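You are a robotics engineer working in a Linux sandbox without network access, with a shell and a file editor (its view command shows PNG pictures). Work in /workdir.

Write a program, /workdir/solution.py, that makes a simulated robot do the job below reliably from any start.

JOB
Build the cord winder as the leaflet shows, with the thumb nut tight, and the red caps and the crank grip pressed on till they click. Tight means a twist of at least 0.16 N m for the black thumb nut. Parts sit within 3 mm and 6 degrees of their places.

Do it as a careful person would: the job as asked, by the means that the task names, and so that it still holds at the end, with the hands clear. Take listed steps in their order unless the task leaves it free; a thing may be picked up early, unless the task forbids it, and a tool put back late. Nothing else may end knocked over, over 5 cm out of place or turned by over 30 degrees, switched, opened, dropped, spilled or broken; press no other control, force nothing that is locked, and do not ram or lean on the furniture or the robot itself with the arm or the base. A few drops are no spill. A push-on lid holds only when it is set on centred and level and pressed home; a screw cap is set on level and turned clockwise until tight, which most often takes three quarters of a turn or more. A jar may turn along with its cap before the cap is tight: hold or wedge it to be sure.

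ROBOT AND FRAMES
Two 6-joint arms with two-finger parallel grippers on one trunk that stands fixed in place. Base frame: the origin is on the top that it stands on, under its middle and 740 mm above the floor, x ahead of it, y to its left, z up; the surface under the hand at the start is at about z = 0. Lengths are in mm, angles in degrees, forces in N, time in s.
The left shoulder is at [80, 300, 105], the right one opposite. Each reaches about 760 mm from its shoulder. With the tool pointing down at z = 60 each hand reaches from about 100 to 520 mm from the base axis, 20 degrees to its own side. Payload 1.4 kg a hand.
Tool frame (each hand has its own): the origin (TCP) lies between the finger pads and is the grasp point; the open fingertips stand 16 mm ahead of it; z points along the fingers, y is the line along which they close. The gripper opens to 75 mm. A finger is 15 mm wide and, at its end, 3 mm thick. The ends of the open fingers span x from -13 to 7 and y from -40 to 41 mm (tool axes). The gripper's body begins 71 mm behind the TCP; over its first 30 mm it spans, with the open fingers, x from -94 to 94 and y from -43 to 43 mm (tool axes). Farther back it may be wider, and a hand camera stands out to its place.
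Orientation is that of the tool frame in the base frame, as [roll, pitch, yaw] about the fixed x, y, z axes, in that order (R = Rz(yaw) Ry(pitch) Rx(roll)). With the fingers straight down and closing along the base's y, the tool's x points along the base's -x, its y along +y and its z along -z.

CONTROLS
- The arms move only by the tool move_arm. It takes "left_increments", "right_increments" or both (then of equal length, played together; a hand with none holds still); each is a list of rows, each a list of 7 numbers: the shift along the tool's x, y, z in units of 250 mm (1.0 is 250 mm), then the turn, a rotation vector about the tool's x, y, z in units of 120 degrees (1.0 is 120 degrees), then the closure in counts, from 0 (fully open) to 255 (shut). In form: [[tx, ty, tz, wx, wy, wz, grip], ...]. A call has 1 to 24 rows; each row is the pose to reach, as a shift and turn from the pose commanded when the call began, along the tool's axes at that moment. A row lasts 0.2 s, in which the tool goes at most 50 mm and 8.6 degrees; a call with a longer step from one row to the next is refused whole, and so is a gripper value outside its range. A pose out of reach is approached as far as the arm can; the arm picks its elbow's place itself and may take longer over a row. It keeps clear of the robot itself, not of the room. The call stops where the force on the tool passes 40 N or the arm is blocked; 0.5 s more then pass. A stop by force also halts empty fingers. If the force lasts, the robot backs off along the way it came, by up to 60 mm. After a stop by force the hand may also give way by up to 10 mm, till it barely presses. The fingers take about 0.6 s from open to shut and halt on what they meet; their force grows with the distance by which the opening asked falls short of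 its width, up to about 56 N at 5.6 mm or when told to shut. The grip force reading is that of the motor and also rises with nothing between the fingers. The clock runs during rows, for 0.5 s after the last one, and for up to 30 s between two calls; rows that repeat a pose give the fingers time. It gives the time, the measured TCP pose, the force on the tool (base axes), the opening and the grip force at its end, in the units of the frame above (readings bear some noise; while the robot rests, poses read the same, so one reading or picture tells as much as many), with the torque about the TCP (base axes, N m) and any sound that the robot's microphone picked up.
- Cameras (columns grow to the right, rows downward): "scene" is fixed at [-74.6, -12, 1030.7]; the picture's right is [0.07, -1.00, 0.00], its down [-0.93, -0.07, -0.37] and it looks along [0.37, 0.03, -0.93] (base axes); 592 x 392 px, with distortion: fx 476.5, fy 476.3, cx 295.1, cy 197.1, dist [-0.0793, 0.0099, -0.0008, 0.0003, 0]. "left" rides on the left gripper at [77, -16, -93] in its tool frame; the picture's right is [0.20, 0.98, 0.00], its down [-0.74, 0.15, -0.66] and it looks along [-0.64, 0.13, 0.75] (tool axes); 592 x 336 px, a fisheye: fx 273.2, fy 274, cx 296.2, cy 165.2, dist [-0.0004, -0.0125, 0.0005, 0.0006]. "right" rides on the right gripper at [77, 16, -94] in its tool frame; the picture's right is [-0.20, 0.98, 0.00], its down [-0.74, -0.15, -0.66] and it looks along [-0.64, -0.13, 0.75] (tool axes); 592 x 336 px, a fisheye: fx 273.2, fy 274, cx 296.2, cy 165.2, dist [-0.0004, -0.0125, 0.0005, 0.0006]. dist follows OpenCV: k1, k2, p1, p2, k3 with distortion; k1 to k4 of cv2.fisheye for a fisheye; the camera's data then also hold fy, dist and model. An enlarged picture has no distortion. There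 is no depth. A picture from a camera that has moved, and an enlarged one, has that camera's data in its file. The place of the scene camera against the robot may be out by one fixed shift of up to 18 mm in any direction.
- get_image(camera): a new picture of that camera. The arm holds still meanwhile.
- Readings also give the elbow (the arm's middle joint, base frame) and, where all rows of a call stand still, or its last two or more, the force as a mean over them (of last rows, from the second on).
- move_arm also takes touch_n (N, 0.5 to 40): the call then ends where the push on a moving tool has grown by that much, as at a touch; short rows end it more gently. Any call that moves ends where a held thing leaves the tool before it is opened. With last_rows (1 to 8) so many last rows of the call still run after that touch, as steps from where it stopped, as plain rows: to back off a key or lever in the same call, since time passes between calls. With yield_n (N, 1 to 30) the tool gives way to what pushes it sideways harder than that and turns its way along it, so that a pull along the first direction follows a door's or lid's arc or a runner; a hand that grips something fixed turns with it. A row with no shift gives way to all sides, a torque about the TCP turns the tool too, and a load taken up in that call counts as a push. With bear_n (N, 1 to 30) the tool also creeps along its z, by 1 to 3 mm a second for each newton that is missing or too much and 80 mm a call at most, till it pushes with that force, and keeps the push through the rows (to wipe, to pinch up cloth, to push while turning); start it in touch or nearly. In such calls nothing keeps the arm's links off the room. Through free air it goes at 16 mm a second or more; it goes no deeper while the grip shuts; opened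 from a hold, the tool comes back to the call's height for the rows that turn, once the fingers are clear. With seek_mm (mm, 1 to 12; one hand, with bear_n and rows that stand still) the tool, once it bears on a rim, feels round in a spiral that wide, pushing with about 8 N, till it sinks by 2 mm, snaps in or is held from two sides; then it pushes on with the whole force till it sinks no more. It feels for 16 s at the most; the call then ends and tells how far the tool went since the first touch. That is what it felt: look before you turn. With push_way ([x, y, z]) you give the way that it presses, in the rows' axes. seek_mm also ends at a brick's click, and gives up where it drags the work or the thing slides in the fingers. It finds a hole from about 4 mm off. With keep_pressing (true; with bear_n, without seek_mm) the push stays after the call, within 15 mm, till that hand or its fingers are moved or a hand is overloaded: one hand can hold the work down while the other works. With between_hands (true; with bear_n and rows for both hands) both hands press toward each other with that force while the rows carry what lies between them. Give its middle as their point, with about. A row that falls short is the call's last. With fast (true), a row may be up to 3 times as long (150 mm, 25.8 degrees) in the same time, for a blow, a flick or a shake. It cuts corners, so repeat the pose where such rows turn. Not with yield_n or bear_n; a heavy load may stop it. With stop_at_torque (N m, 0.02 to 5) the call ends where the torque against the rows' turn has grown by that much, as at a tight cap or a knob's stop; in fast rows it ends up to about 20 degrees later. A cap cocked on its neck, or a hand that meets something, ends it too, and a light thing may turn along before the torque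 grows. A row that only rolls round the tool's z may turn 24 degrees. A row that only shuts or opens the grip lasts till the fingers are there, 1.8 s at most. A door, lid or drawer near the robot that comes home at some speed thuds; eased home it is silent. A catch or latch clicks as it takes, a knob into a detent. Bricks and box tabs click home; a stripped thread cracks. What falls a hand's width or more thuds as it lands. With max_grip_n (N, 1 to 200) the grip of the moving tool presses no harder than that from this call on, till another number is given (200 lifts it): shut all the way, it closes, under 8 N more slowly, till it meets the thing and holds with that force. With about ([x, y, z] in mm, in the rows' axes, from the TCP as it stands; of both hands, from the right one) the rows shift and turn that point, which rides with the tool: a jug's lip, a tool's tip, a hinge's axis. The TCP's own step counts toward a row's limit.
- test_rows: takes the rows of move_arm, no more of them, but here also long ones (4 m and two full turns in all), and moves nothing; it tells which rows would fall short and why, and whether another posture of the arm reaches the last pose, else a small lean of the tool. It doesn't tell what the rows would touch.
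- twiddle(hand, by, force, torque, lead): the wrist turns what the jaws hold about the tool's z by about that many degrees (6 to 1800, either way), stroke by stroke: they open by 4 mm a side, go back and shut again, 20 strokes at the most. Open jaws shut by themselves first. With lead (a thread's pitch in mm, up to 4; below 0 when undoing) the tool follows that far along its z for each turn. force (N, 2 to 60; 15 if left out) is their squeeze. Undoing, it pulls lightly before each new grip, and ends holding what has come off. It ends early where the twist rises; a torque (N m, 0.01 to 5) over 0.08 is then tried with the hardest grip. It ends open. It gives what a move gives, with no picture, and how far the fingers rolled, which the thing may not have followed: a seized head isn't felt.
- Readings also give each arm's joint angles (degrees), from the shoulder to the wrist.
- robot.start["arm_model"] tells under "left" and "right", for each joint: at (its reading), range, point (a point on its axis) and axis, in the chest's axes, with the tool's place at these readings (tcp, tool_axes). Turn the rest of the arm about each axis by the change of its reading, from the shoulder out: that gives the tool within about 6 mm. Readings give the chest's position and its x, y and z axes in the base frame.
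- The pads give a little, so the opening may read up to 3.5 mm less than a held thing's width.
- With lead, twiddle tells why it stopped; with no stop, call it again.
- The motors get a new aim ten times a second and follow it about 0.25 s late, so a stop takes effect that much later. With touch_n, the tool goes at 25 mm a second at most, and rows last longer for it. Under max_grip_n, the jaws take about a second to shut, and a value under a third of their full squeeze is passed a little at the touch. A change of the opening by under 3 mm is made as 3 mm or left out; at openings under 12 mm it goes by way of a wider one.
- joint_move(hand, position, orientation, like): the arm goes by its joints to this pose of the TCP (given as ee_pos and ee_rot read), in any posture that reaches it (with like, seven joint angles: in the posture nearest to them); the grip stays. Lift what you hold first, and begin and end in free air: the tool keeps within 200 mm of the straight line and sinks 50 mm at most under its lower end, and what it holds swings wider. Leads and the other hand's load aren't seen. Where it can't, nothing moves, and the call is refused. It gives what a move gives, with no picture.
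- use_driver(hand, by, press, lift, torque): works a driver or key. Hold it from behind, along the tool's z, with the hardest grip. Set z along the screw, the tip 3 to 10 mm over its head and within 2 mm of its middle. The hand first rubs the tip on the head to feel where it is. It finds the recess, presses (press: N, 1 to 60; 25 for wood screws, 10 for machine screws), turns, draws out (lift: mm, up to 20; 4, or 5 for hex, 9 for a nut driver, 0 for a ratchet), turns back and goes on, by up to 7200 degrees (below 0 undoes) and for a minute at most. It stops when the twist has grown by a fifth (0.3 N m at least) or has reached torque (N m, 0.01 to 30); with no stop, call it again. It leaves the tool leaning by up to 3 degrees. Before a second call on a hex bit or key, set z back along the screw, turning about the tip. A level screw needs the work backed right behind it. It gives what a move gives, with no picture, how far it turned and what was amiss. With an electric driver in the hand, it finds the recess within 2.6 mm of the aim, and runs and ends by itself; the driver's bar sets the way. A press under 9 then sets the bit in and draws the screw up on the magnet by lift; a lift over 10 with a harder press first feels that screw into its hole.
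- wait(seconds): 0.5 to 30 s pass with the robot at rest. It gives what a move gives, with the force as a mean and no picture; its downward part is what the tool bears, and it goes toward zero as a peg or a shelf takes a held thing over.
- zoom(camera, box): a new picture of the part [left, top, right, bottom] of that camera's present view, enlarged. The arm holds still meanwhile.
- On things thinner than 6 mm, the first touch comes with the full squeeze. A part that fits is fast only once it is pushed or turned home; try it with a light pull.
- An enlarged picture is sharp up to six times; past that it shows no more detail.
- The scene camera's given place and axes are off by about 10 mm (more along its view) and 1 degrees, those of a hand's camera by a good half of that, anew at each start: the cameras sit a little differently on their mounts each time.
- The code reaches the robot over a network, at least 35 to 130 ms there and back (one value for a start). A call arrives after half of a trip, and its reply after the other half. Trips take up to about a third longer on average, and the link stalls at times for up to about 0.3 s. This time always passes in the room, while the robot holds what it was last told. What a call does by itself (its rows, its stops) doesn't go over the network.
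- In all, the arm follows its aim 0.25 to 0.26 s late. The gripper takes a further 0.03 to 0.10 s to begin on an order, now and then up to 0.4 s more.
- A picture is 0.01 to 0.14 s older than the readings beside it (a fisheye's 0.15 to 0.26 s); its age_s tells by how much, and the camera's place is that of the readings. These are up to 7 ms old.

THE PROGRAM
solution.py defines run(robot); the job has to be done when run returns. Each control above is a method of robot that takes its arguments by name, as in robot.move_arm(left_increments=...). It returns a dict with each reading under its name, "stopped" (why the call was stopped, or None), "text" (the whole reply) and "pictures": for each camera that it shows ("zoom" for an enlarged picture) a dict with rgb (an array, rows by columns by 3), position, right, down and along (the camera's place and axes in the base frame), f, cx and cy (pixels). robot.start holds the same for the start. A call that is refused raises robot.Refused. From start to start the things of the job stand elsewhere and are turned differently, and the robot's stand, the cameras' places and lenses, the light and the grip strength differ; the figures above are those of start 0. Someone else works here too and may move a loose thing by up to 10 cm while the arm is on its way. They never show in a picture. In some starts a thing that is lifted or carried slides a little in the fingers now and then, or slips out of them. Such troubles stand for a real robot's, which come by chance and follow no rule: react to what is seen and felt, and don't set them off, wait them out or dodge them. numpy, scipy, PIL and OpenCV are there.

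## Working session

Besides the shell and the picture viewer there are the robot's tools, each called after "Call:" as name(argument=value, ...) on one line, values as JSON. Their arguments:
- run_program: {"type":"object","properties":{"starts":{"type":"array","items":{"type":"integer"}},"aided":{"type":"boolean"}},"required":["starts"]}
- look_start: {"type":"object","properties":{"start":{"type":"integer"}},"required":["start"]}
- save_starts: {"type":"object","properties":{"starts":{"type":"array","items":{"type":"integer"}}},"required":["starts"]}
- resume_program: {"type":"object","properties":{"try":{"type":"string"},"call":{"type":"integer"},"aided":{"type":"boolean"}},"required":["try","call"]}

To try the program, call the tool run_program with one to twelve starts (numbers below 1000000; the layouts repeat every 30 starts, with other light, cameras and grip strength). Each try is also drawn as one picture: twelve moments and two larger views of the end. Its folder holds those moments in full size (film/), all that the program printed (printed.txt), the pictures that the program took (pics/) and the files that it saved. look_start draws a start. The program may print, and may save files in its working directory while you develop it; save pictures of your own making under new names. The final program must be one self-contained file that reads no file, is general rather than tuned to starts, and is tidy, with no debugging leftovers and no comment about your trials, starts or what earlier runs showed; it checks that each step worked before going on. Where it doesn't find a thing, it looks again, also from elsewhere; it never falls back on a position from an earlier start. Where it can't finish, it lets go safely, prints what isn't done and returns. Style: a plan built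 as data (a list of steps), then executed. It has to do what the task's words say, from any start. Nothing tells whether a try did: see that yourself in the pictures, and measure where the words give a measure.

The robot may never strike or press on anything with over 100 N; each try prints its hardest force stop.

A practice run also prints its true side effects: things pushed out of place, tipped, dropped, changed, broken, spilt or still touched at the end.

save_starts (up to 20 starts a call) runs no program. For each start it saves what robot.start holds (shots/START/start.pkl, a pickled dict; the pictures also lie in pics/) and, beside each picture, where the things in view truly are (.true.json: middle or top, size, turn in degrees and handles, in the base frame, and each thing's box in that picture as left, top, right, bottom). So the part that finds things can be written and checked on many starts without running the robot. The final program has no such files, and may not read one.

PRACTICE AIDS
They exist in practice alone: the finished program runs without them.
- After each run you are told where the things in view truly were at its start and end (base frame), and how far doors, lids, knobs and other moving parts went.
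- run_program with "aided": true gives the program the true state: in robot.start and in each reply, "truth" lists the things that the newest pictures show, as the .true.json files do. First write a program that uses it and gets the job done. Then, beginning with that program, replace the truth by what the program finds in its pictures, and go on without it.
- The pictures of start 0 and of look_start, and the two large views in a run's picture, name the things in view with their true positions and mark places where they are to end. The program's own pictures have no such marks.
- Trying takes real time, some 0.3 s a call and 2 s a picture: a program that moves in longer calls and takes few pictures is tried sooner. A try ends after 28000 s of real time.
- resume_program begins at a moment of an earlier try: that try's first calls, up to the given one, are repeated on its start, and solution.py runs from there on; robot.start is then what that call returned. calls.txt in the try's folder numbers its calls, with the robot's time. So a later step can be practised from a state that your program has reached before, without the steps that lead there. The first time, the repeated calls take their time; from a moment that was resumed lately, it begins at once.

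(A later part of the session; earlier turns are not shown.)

View /workdir/runs/067_start385/film.png

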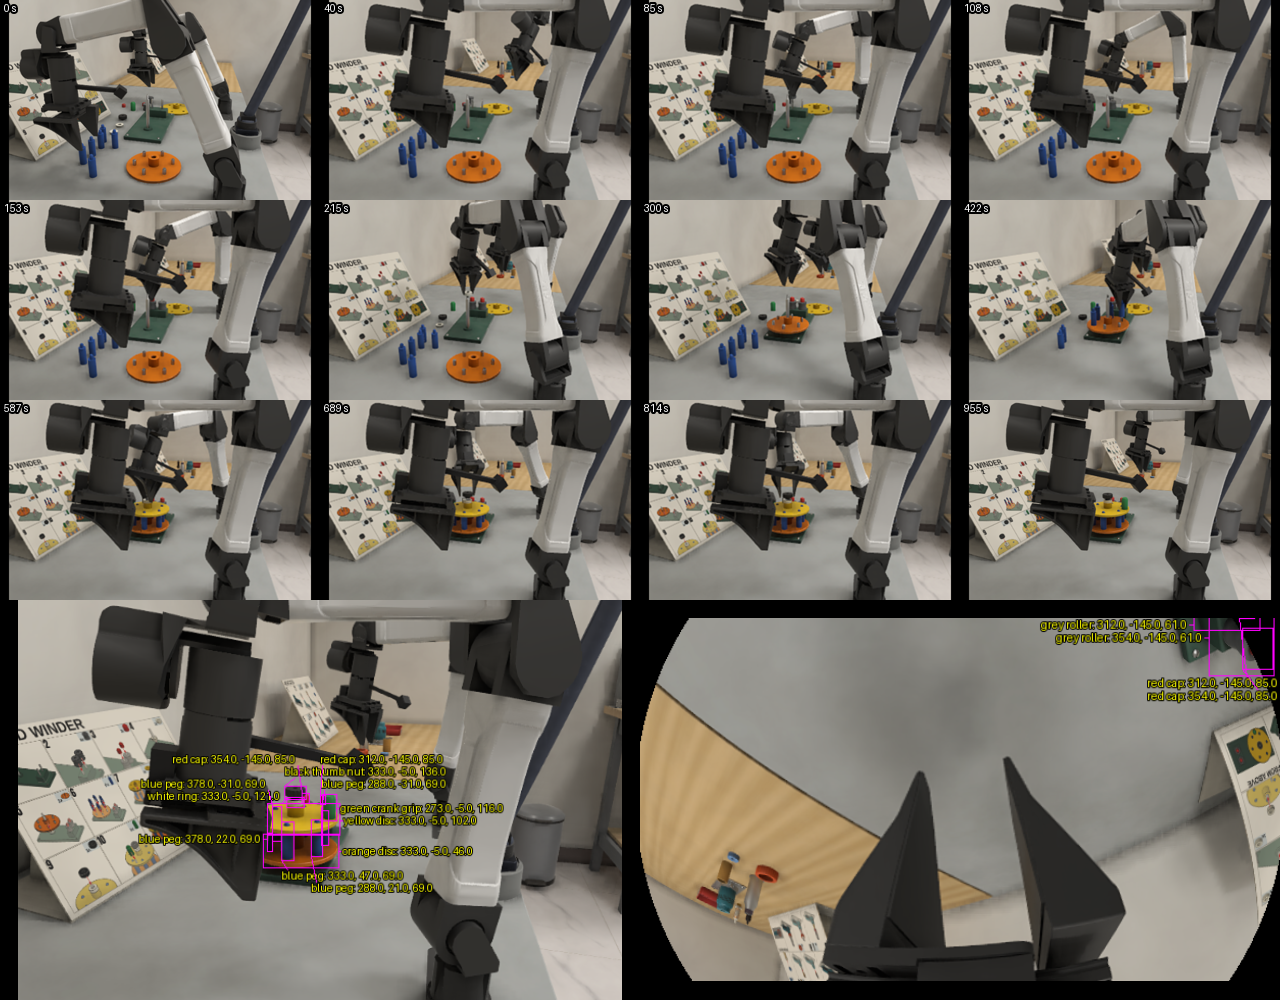

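Call:
run_program(starts=[390,391,392,393,394,395,396,397,398,399])

```text
start 390: the program ran to its end; ended at 952 s after 588 calls; force stops 0; side effects: none; picture: runs/068_start390/film.png
truly, at the start (base frame, mm): orange disc middle [220.0, 218.0, 16.0], turned -95.0 degrees; yellow disc middle [274.0, -310.0, 14.0], turned -92.0 degrees; white ring middle [504.0, 40.0, 5.0], turned -77.0 degrees; white ring middle [461.0, -28.0, 5.0], turned -55.0 degrees; blue peg middle [336.0, 276.0, 31.0], turned -78.0 degrees; blue peg middle [398.0, 213.0, 31.0], turned -121.0 degrees; blue peg middle [463.0, 133.0, 31.0], turned -80.0 degrees; blue peg middle [529.0, 298.0, 31.0], turned -121.0 degrees; blue peg middle [468.0, 241.0, 31.0], turned -53.0 degrees; blue peg middle [410.0, 148.0, 31.0], turned -58.0 degrees; grey roller middle [446.0, -265.0, 15.0], turned -83.0 degrees; grey roller middle [469.0, -324.0, 15.0], turned -93.0 degrees; black thumb nut middle [450.0, -116.0, 9.0], turned -111.0 degrees; green crank grip middle [506.0, -93.0, 20.0], turned -108.0 degrees; red cap middle [415.0, -338.0, 8.0], turned -60.0 degrees; red cap middle [530.0, -189.0, 8.0], turned -108.0 degrees
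truly, at the end (base frame, mm): orange disc middle [333.0, -5.0, 46.0], turned -149.0 degrees; yellow disc middle [333.0, -5.0, 102.0], turned -90.0 degrees; white ring middle [333.0, -5.0, 121.0], turned -155.0 degrees; white ring middle [333.0, -5.0, 25.0], turned -60.0 degrees; blue peg middle [333.0, -57.0, 69.0], turned -115.0 degrees; blue peg middle [288.0, -32.0, 69.0], turned 140.0 degrees; blue peg middle [377.0, 21.0, 69.0], turned -131.0 degrees; blue peg middle [332.0, 47.0, 69.0], turned 83.0 degrees; blue peg middle [287.0, 20.0, 69.0], turned -164.0 degrees; blue peg middle [378.0, -31.0, 69.0], turned -148.0 degrees; grey roller middle [354.0, -145.0, 61.0], turned -60.0 degrees; grey roller middle [312.0, -145.0, 61.0], turned -77.0 degrees; black thumb nut middle [333.0, -5.0, 136.0], turned -115.0 degrees; green crank grip middle [273.0, -5.0, 116.0], turned -149.0 degrees; red cap middle [354.0, -145.0, 85.0], turned -26.0 degrees; red cap middle [312.0, -145.0, 85.0], turned -89.0 degrees
The cord winder is built.

start 391: the program ran to its end; ended at 944 s after 603 calls; force stops 0; side effects: none; picture: runs/068_start391/film.png
truly, at the start (base frame, mm): orange disc middle [265.0, 194.0, 16.0], turned -121.0 degrees; yellow disc middle [295.0, -356.0, 14.0], turned -118.0 degrees; white ring middle [453.0, 38.0, 5.0], turned -93.0 degrees; white ring middle [487.0, -32.0, 5.0], turned -94.0 degrees; blue peg middle [434.0, 299.0, 31.0], turned -120.0 degrees; blue peg middle [445.0, 181.0, 31.0], turned -87.0 degrees; blue peg middle [451.0, 97.0, 31.0], turned -126.0 degrees; blue peg middle [408.0, 223.0, 31.0], turned -111.0 degrees; blue peg middle [402.0, 137.0, 31.0], turned -61.0 degrees; blue peg middle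 [498.0, 124.0, 31.0], turned -111.0 degrees; grey roller middle [466.0, -229.0, 15.0], turned -112.0 degrees; grey roller middle [466.0, -291.0, 15.0], turned -100.0 degrees; black thumb nut middle [452.0, -87.0, 9.0], turned -75.0 degrees; green crank grip middle [426.0, -172.0, 20.0], turned -86.0 degrees; red cap middle [466.0, -176.0, 8.0], turned -117.0 degrees; red cap middle [525.0, -324.0, 8.0], turned -124.0 degrees
truly, at the end (base frame, mm): orange disc middle [333.0, -5.0, 46.0], turned -151.0 degrees; yellow disc middle [333.0, -5.0, 102.0], turned -91.0 degrees; white ring middle [333.0, -5.0, 25.0], turned -94.0 degrees; white ring middle [333.0, -5.0, 121.0], turned -88.0 degrees; blue peg middle [333.0, -57.0, 69.0], turned 174.0 degrees; blue peg middle [288.0, -30.0, 69.0], turned -131.0 degrees; blue peg middle [335.0, 47.0, 69.0], turned -120.0 degrees; blue peg middle [378.0, -32.0, 69.0], turned -94.0 degrees; blue peg middle [379.0, 20.0, 69.0], turned -102.0 degrees; blue peg middle [289.0, 22.0, 69.0], turned 174.0 degrees; grey roller middle [312.0, -145.0, 61.0], turned -111.0 degrees; grey roller middle [354.0, -145.0, 61.0], turned -74.0 degrees; black thumb nut middle [333.0, -5.0, 136.0], turned -81.0 degrees; green crank grip middle [273.0, -3.0, 116.0], turned -49.0 degrees; red cap middle [354.0, -145.0, 85.0], turned -56.0 degrees; red cap middle [312.0, -145.0, 85.0], turned -90.0 degrees
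The cord winder is built.

start 392: the program ran to its end; ended at 913 s after 556 calls; force stops 0; side effects: none; picture: runs/068_start392/film.png
truly, at the start (base frame, mm): orange disc middle [251.0, 225.0, 16.0], turned -124.0 degrees; yellow disc middle [229.0, -284.0, 14.0], turned -117.0 degrees; white ring middle [498.0, 31.0, 5.0], turned -93.0 degrees; white ring middle [443.0, 12.0, 5.0], turned -56.0 degrees; blue peg middle [388.0, 246.0, 31.0], turned -112.0 degrees; blue peg middle [402.0, 109.0, 31.0], turned -86.0 degrees; blue peg middle [518.0, 84.0, 31.0], turned -78.0 degrees; blue peg middle [455.0, 307.0, 31.0], turned -102.0 degrees; blue peg middle [466.0, 238.0, 31.0], turned -52.0 degrees; blue peg middle [404.0, 160.0, 31.0], turned -93.0 degrees; grey roller middle [382.0, -270.0, 15.0], turned -54.0 degrees; grey roller middle [400.0, -378.0, 15.0], turned -78.0 degrees; black thumb nut middle [438.0, -112.0, 9.0], turned -90.0 degrees; green crank grip middle [522.0, -39.0, 20.0], turned -66.0 degrees; red cap middle [579.0, -236.0, 8.0], turned -103.0 degrees; red cap middle [457.0, -293.0, 8.0], turned -78.0 degrees
truly, at the end (base frame, mm): orange disc middle [332.0, -5.0, 46.0], turned 150.0 degrees; yellow disc middle [333.0, -5.0, 102.0], turned -91.0 degrees; white ring middle [333.0, -5.0, 121.0], turned -159.0 degrees; white ring middle [333.0, -5.0, 25.0], turned -87.0 degrees; blue peg middle [333.0, -57.0, 69.0], turned -170.0 degrees; blue peg middle [378.0, -31.0, 69.0], turned 170.0 degrees; blue peg middle [332.0, 47.0, 69.0], turned -142.0 degrees; blue peg middle [287.0, 21.0, 69.0], turned 143.0 degrees; blue peg middle [378.0, 21.0, 69.0], turned -127.0 degrees; blue peg middle [288.0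, -31.0, 69.0], turned 168.0 degrees; grey roller middle [354.0, -145.0, 61.0], turned -31.0 degrees; grey roller middle [312.0, -145.0, 61.0], turned -53.0 degrees; black thumb nut middle [333.0, -5.0, 136.0], turned -98.0 degrees; green crank grip middle [273.0, -4.0, 116.0], turned -112.0 degrees; red cap middle [312.0, -145.0, 85.0], turned -106.0 degrees; red cap middle [354.0, -145.0, 85.0], turned -49.0 degrees
The cord winder is built.

start 393: the program ran to its end; ended at 960 s after 616 calls; force stops 0; side effects: none; picture: runs/068_start393/film.png
truly, at the start (base frame, mm): orange disc middle [305.0, 232.0, 16.0], turned -71.0 degrees; yellow disc middle [264.0, -313.0, 14.0], turned -104.0 degrees; white ring middle [505.0, 41.0, 5.0], turned -77.0 degrees; white ring middle [459.0, -36.0, 5.0], turned -69.0 degrees; blue peg middle [445.0, 257.0, 31.0], turned -69.0 degrees; blue peg middle [464.0, 182.0, 31.0], turned -79.0 degrees; blue peg middle [353.0, 108.0, 31.0], turned -89.0 degrees; blue peg middle [435.0, 315.0, 31.0], turned -118.0 degrees; blue peg middle [449.0, 140.0, 31.0], turned -120.0 degrees; blue peg middle [490.0, 143.0, 31.0], turned -79.0 degrees; grey roller middle [404.0, -234.0, 15.0], turned -107.0 degrees; grey roller middle [574.0, -259.0, 15.0], turned -58.0 degrees; black thumb nut middle [489.0, -100.0, 9.0], turned -56.0 degrees; green crank grip middle [506.0, -31.0, 20.0], turned -94.0 degrees; red cap middle [451.0, -171.0, 8.0], turned -114.0 degrees; red cap middle [519.0, -336.0, 8.0], turned -86.0 degrees
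truly, at the end (base frame, mm): orange disc middle [333.0, -5.0, 46.0], turned -148.0 degrees; yellow disc middle [333.0, -5.0, 102.0], turned -89.0 degrees; white ring middle [333.0, -5.0, 121.0], turned -144.0 degrees; white ring middle [333.0, -5.0, 25.0], turned -62.0 degrees; blue peg middle [379.0, -30.0, 69.0], turned 168.0 degrees; blue peg middle [287.0, 20.0, 69.0], turned -165.0 degrees; blue peg middle [335.0, -57.0, 69.0], turned -120.0 degrees; blue peg middle [289.0, -32.0, 69.0], turned 109.0 degrees; blue peg middle [377.0, 22.0, 69.0], turned 174.0 degrees; blue peg middle [332.0, 47.0, 69.0], turned -147.0 degrees; grey roller middle [354.0, -145.0, 61.0], turned -90.0 degrees; grey roller middle [312.0, -145.0, 61.0], turned -51.0 degrees; black thumb nut middle [333.0, -5.0, 136.0], turned -45.0 degrees; green crank grip middle [273.0, -5.0, 116.0], turned -149.0 degrees; red cap middle [354.0, -145.0, 85.0], turned -106.0 degrees; red cap middle [312.0, -145.0, 85.0], turned -57.0 degrees
red cap 2: the red cap isn't where it was
The cord winder is built.

start 394: the program ran to its end; ended at 910 s after 605 calls; force stops 0; side effects: none; picture: runs/068_start394/film.png
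truly, at the start (base frame, mm): orange disc middle [197.0, 175.0, 16.0], turned -97.0 degrees; yellow disc middle [294.0, -293.0, 14.0], turned -108.0 degrees; white ring middle [449.0, 38.0, 5.0], turned -81.0 degrees; white ring middle [488.0, -32.0, 5.0], turned -126.0 degrees; blue peg middle [365.0, 146.0, 31.0], turned -65.0 degrees; blue peg middle [418.0, 227.0, 31.0], turned -90.0 degrees; blue peg middle [404.0, 117.0, 31.0], turned -87.0 degrees; blue peg middle [520.0, 272.0, 31.0], turned -85.0 degrees; blue peg middle [511.0, 232.0, 31.0], turned -124.0 degrees; blue peg middle [473.0, 156.0, 31.0], turned -58.0 degrees; grey roller middle [523.0, -128.0, 15.0], turned -54.0 degrees; grey roller middle [464.0, -265.0, 15.0], turned -77.0 degrees; black thumb nut middle [461.0, -102.0, 9.0], turned -66.0 degrees; green crank grip middle [466.0, -184.0, 20.0], turned -95.0 degrees; red cap middle [550.0, -269.0, 8.0], turned -96.0 degrees; red cap middle [555.0, -231.0, 8.0], turned -104.0 degrees
truly, at the end (base frame, mm): orange disc middle [333.0, -4.0, 46.0], turned -150.0 degrees; yellow disc middle [333.0, -5.0, 102.0], turned -91.0 degrees; white ring middle [333.0, -5.0, 25.0], turned -97.0 degrees; white ring middle [333.0, -5.0, 121.0], turned -116.0 degrees; blue peg middle [378.0, -31.0, 69.0], turned -47.0 degrees; blue peg middle [332.0, -56.0, 69.0], turned -145.0 degrees; blue peg middle [379.0, 21.0, 69.0], turned -127.0 degrees; blue peg middle [288.0, 22.0, 69.0], turned -109.0 degrees; blue peg middle [334.0, 47.0, 69.0], turned -135.0 degrees; blue peg middle [288.0, -30.0, 69.0], turned -89.0 degrees; grey roller middle [312.0, -145.0, 61.0], turned -63.0 degrees; grey roller middle [354.0, -145.0, 61.0], turned -53.0 degrees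; black thumb nut middle [333.0, -5.0, 136.0], turned -75.0 degrees; green crank grip middle [273.0, -4.0, 116.0], turned -48.0 degrees; red cap middle [354.0, -145.0, 85.0], turned -72.0 degrees; red cap middle [312.0, -145.0, 85.0], turned -80.0 degrees
The cord winder is built.

start 395: the program ran to its end; ended at 965 s after 606 calls; force stops 0; side effects: none; picture: runs/068_start395/film.png
truly, at the start (base frame, mm): orange disc middle [197.0, 149.0, 16.0], turned -118.0 degrees; yellow disc middle [225.0, -338.0, 14.0], turned -115.0 degrees; white ring middle [441.0, 75.0, 5.0], turned -109.0 degrees; white ring middle [461.0, 21.0, 5.0], turned -77.0 degrees; blue peg middle [548.0, 200.0, 31.0], turned -104.0 degrees; blue peg middle [398.0, 163.0, 31.0], turned -69.0 degrees; blue peg middle [514.0, 26.0, 31.0], turned -83.0 degrees; blue peg middle [432.0, 270.0, 31.0], turned -63.0 degrees; blue peg middle [461.0, 163.0, 31.0], turned -78.0 degrees; blue peg middle [400.0, 212.0, 31.0], turned -118.0 degrees; grey roller middle [461.0, -226.0, 15.0], turned -90.0 degrees; grey roller middle [375.0, -350.0, 15.0], turned -103.0 degrees; black thumb nut middle [474.0, -84.0, 9.0], turned -111.0 degrees; green crank grip middle [395.0, -260.0, 20.0], turned -103.0 degrees; red cap middle [540.0, -247.0, 8.0], turned -120.0 degrees; red cap middle [425.0, -392.0, 8.0], turned -53.0 degrees
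truly, at the end (base frame, mm): orange disc middle [333.0, -5.0, 46.0], turned -148.0 degrees; yellow disc middle [333.0, -5.0, 102.0], turned -90.0 degrees; white ring middle [333.0, -5.0, 25.0], turned -129.0 degrees; white ring middle [333.0, -5.0, 121.0], turned -111.0 degrees; blue peg middle [377.0, 23.0, 69.0], turned -174.0 degrees; blue peg middle [288.0, -32.0, 69.0], turned -170.0 degrees; blue peg middle [332.0, 47.0, 69.0], turned -141.0 degrees; blue peg middle [378.0, -29.0, 69.0], turned 170.0 degrees; blue peg middle [287.0, 20.0, 69.0], turned -172.0 degrees; blue peg middle [334.0, -57.0, 69.0], turned -169.0 degrees; grey roller middle [312.0, -145.0, 61.0], turned -80.0 degrees; grey roller middle [354.0, -145.0, 61.0], turned -68.0 degrees; black thumb nut middle [333.0, -5.0, 136.0], turned -116.0 degrees; green crank grip middle [273.0, -5.0, 116.0], turned -127.0 degrees; red cap middle [312.0, -145.0, 85.0], turned -96.0 degrees; red cap middle [354.0, -145.0, 85.0], turned -14.0 degrees
The cord winder is built.

start 396: the program ran to its end; ended at 865 s after 571 calls; force stops 0; side effects: none; picture: runs/068_start396/film.png
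truly, at the start (base frame, mm): orange disc middle [276.0, 236.0, 16.0], turned -72.0 degrees; yellow disc middle [312.0, -354.0, 14.0], turned -82.0 degrees; white ring middle [475.0, 44.0, 5.0], turned -81.0 degrees; white ring middle [492.0, -15.0, 5.0], turned -76.0 degrees; blue peg middle [436.0, 245.0, 31.0], turned -95.0 degrees; blue peg middle [412.0, 202.0, 31.0], turned -74.0 degrees; blue peg middle [374.0, 106.0, 31.0], turned -116.0 degrees; blue peg middle [402.0, 330.0, 31.0], turned -100.0 degrees; blue peg middle [469.0, 127.0, 31.0], turned -84.0 degrees; blue peg middle [514.0, 92.0, 31.0], turned -69.0 degrees; grey roller middle [443.0, -234.0, 15.0], turned -109.0 degrees; grey roller middle [573.0, -203.0, 15.0], turned -66.0 degrees; black thumb nut middle [466.0, -84.0, 9.0], turned -121.0 degrees; green crank grip middle [454.0, -176.0, 20.0], turned -117.0 degrees; red cap middle [443.0, -325.0, 8.0], turned -76.0 degrees; red cap middle [511.0, -226.0, 8.0], turned -68.0 degrees
truly, at the end (base frame, mm): orange disc middle [333.0, -5.0, 46.0], turned -149.0 degrees; yellow disc middle [333.0, -5.0, 102.0], turned -90.0 degrees; white ring middle [333.0, -5.0, 25.0], turned -105.0 degrees; white ring middle [333.0, -5.0, 121.0], turned -142.0 degrees; blue peg middle [287.0, 20.0, 69.0], turned 169.0 degrees; blue peg middle [378.0, -30.0, 69.0], turned 169.0 degrees; blue peg middle [288.0, -32.0, 69.0], turned 156.0 degrees; blue peg middle [334.0, -57.0, 69.0], turned -169.0 degrees; blue peg middle [377.0, 22.0, 69.0], turned -143.0 degrees; blue peg middle [332.0, 47.0, 69.0], turned -134.0 degrees; grey roller middle [354.0, -145.0, 61.0], turned -90.0 degrees; grey roller middle [312.0, -145.0, 61.0], turned -83.0 degrees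; black thumb nut middle [333.0, -5.0, 136.0], turned -120.0 degrees; green crank grip middle [273.0, -5.0, 116.0], turned -149.0 degrees; red cap middle [354.0, -145.0, 85.0], turned -45.0 degrees; red cap middle [312.0, -145.0, 85.0], turned -44.0 degrees
The cord winder is built.

start 397: the program ran to its end; ended at 855 s after 554 calls; force stops 0; side effects: none; picture: runs/068_start397/film.png
truly, at the start (base frame, mm): orange disc middle [230.0, 218.0, 16.0], turned -119.0 degrees; yellow disc middle [254.0, -323.0, 14.0], turned -57.0 degrees; white ring middle [463.0, 82.0, 5.0], turned -100.0 degrees; white ring middle [438.0, 28.0, 5.0], turned -69.0 degrees; blue peg middle [382.0, 240.0, 31.0], turned -80.0 degrees; blue peg middle [377.0, 185.0, 31.0], turned -121.0 degrees; blue peg middle [366.0, 125.0, 31.0], turned -86.0 degrees; blue peg middle [550.0, 237.0, 31.0], turned -79.0 degrees; blue peg middle [508.0, 226.0, 31.0], turned -86.0 degrees; blue peg middle [450.0, 133.0, 31.0], turned -91.0 degrees; grey roller middle [406.0, -243.0, 15.0], turned -126.0 degrees; grey roller middle [438.0, -314.0, 15.0], turned -113.0 degrees; black thumb nut middle [480.0, -76.0, 9.0], turned -100.0 degrees; green crank grip middle [464.0, -126.0, 20.0], turned -90.0 degrees; red cap middle [480.0, -244.0, 8.0], turned -58.0 degrees; red cap middle [385.0, -305.0, 8.0], turned -105.0 degrees
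truly, at the end (base frame, mm): orange disc middle [333.0, -5.0, 46.0], turned 92.0 degrees; yellow disc middle [333.0, -4.0, 102.0], turned -90.0 degrees; white ring middle [333.0, -5.0, 121.0], turned 118.0 degrees; white ring middle [333.0, -5.0, 25.0], turned -90.0 degrees; blue peg middle [288.0, -31.0, 69.0], turned 166.0 degrees; blue peg middle [287.0, 21.0, 69.0], turned 75.0 degrees; blue peg middle [334.0, -56.0, 69.0], turned 112.0 degrees; blue peg middle [377.0, 22.0, 69.0], turned 75.0 degrees; blue peg middle [378.0, -29.0, 69.0], turned 149.0 degrees; blue peg middle [332.0, 48.0, 69.0], turned 126.0 degrees; grey roller middle [354.0, -145.0, 61.0], turned -107.0 degrees; grey roller middle [312.0, -145.0, 61.0], turned -99.0 degrees; black thumb nut middle [333.0, -5.0, 136.0], turned -102.0 degrees; green crank grip middle [273.0, -5.0, 116.0], turned 141.0 degrees; red cap middle [312.0, -145.0, 85.0], turned -35.0 degrees; red cap middle [354.0, -145.0, 85.0], turned -77.0 degrees
The cord winder is built.

start 398: the program ran to its end; ended at 854 s after 553 calls; force stops 0; side effects: none; picture: runs/068_start398/film.png
truly, at the start (base frame, mm): orange disc middle [223.0, 208.0, 16.0], turned -108.0 degrees; yellow disc middle [239.0, -339.0, 14.0], turned -114.0 degrees; white ring middle [487.0, 38.0, 5.0], turned -104.0 degrees; white ring middle [432.0, 6.0, 5.0], turned -89.0 degrees; blue peg middle [362.0, 251.0, 31.0], turned -119.0 degrees; blue peg middle [431.0, 195.0, 31.0], turned -100.0 degrees; blue peg middle [450.0, 97.0, 31.0], turned -59.0 degrees; blue peg middle [434.0, 154.0, 31.0], turned -111.0 degrees; blue peg middle [490.0, 206.0, 31.0], turned -116.0 degrees; blue peg middle [517.0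, 85.0, 31.0], turned -98.0 degrees; grey roller middle [464.0, -233.0, 15.0], turned -115.0 degrees; grey roller middle [388.0, -335.0, 15.0], turned -88.0 degrees; black thumb nut middle [459.0, -85.0, 9.0], turned -113.0 degrees; green crank grip middle [496.0, -177.0, 20.0], turned -64.0 degrees; red cap middle [471.0, -305.0, 8.0], turned -83.0 degrees; red cap middle [520.0, -324.0, 8.0], turned -99.0 degrees
truly, at the end (base frame, mm): orange disc middle [333.0, -5.0, 46.0], turned 151.0 degrees; yellow disc middle [333.0, -5.0, 102.0], turned -90.0 degrees; white ring middle [333.0, -5.0, 121.0], turned -172.0 degrees; white ring middle [333.0, -5.0, 25.0], turned -102.0 degrees; blue peg middle [333.0, -57.0, 69.0], turned -174.0 degrees; blue peg middle [288.0, -31.0, 69.0], turned 145.0 degrees; blue peg middle [377.0, 22.0, 69.0], turned -114.0 degrees; blue peg middle [378.0, -30.0, 69.0], turned 141.0 degrees; blue peg middle [287.0, 21.0, 69.0], turned 143.0 degrees; blue peg middle [332.0, 47.0, 69.0], turned -163.0 degrees; grey roller middle [312.0, -145.0, 61.0], turned -113.0 degrees; grey roller middle [354.0, -145.0, 61.0], turned -54.0 degrees; black thumb nut middle [333.0, -5.0, 136.0], turned -134.0 degrees; green crank grip middle [273.0, -4.0, 116.0], turned -96.0 degrees; red cap middle [354.0, -145.0, 85.0], turned -54.0 degrees; red cap middle [312.0, -145.0, 85.0], turned -66.0 degrees
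The cord winder is built.

start 399: the program ran to its end; ended at 894 s after 566 calls; force stops 0; side effects: none; picture: runs/068_start399/film.png
truly, at the start (base frame, mm): orange disc middle [261.0, 163.0, 16.0], turned -83.0 degrees; yellow disc middle [237.0, -284.0, 14.0], turned -96.0 degrees; white ring middle [462.0, 89.0, 5.0], turned -81.0 degrees; white ring middle [480.0, -39.0, 5.0], turned -106.0 degrees; blue peg middle [379.0, 230.0, 31.0], turned -68.0 degrees; blue peg middle [515.0, 86.0, 31.0], turned -108.0 degrees; blue peg middle [416.0, 147.0, 31.0], turned -57.0 degrees; blue peg middle [516.0, 297.0, 31.0], turned -86.0 degrees; blue peg middle [434.0, 229.0, 31.0], turned -123.0 degrees; blue peg middle [532.0, 149.0, 31.0], turned -71.0 degrees; grey roller middle [441.0, -237.0, 15.0], turned -95.0 degrees; grey roller middle [382.0, -246.0, 15.0], turned -101.0 degrees; black thumb nut middle [466.0, -96.0, 9.0], turned -69.0 degrees; green crank grip middle [530.0, -68.0, 20.0], turned -104.0 degrees; red cap middle [391.0, -320.0, 8.0], turned -84.0 degrees; red cap middle [509.0, -301.0, 8.0], turned -80.0 degrees
truly, at the end (base frame, mm): orange disc middle [333.0, -5.0, 46.0], turned -149.0 degrees; yellow disc middle [333.0, -5.0, 102.0], turned -90.0 degrees; white ring middle [333.0, -5.0, 25.0], turned -99.0 degrees; white ring middle [333.0, -5.0, 121.0], turned 167.0 degrees; blue peg middle [333.0, -57.0, 69.0], turned -120.0 degrees; blue peg middle [332.0, 47.0, 69.0], turned -174.0 degrees; blue peg middle [378.0, -30.0, 69.0], turned -166.0 degrees; blue peg middle [288.0, 21.0, 69.0], turned 163.0 degrees; blue peg middle [288.0, -31.0, 69.0], turned 118.0 degrees; blue peg middle [378.0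, 22.0, 69.0], turned -136.0 degrees; grey roller middle [312.0, -145.0, 61.0], turned -93.0 degrees; grey roller middle [354.0, -145.0, 61.0], turned -82.0 degrees; black thumb nut middle [333.0, -5.0, 136.0], turned -70.0 degrees; green crank grip middle [273.0, -4.0, 116.0], turned -149.0 degrees; red cap middle [354.0, -145.0, 85.0], turned -52.0 degrees; red cap middle [312.0, -145.0, 85.0], turned -49.0 degrees
The cord winder is built.
```

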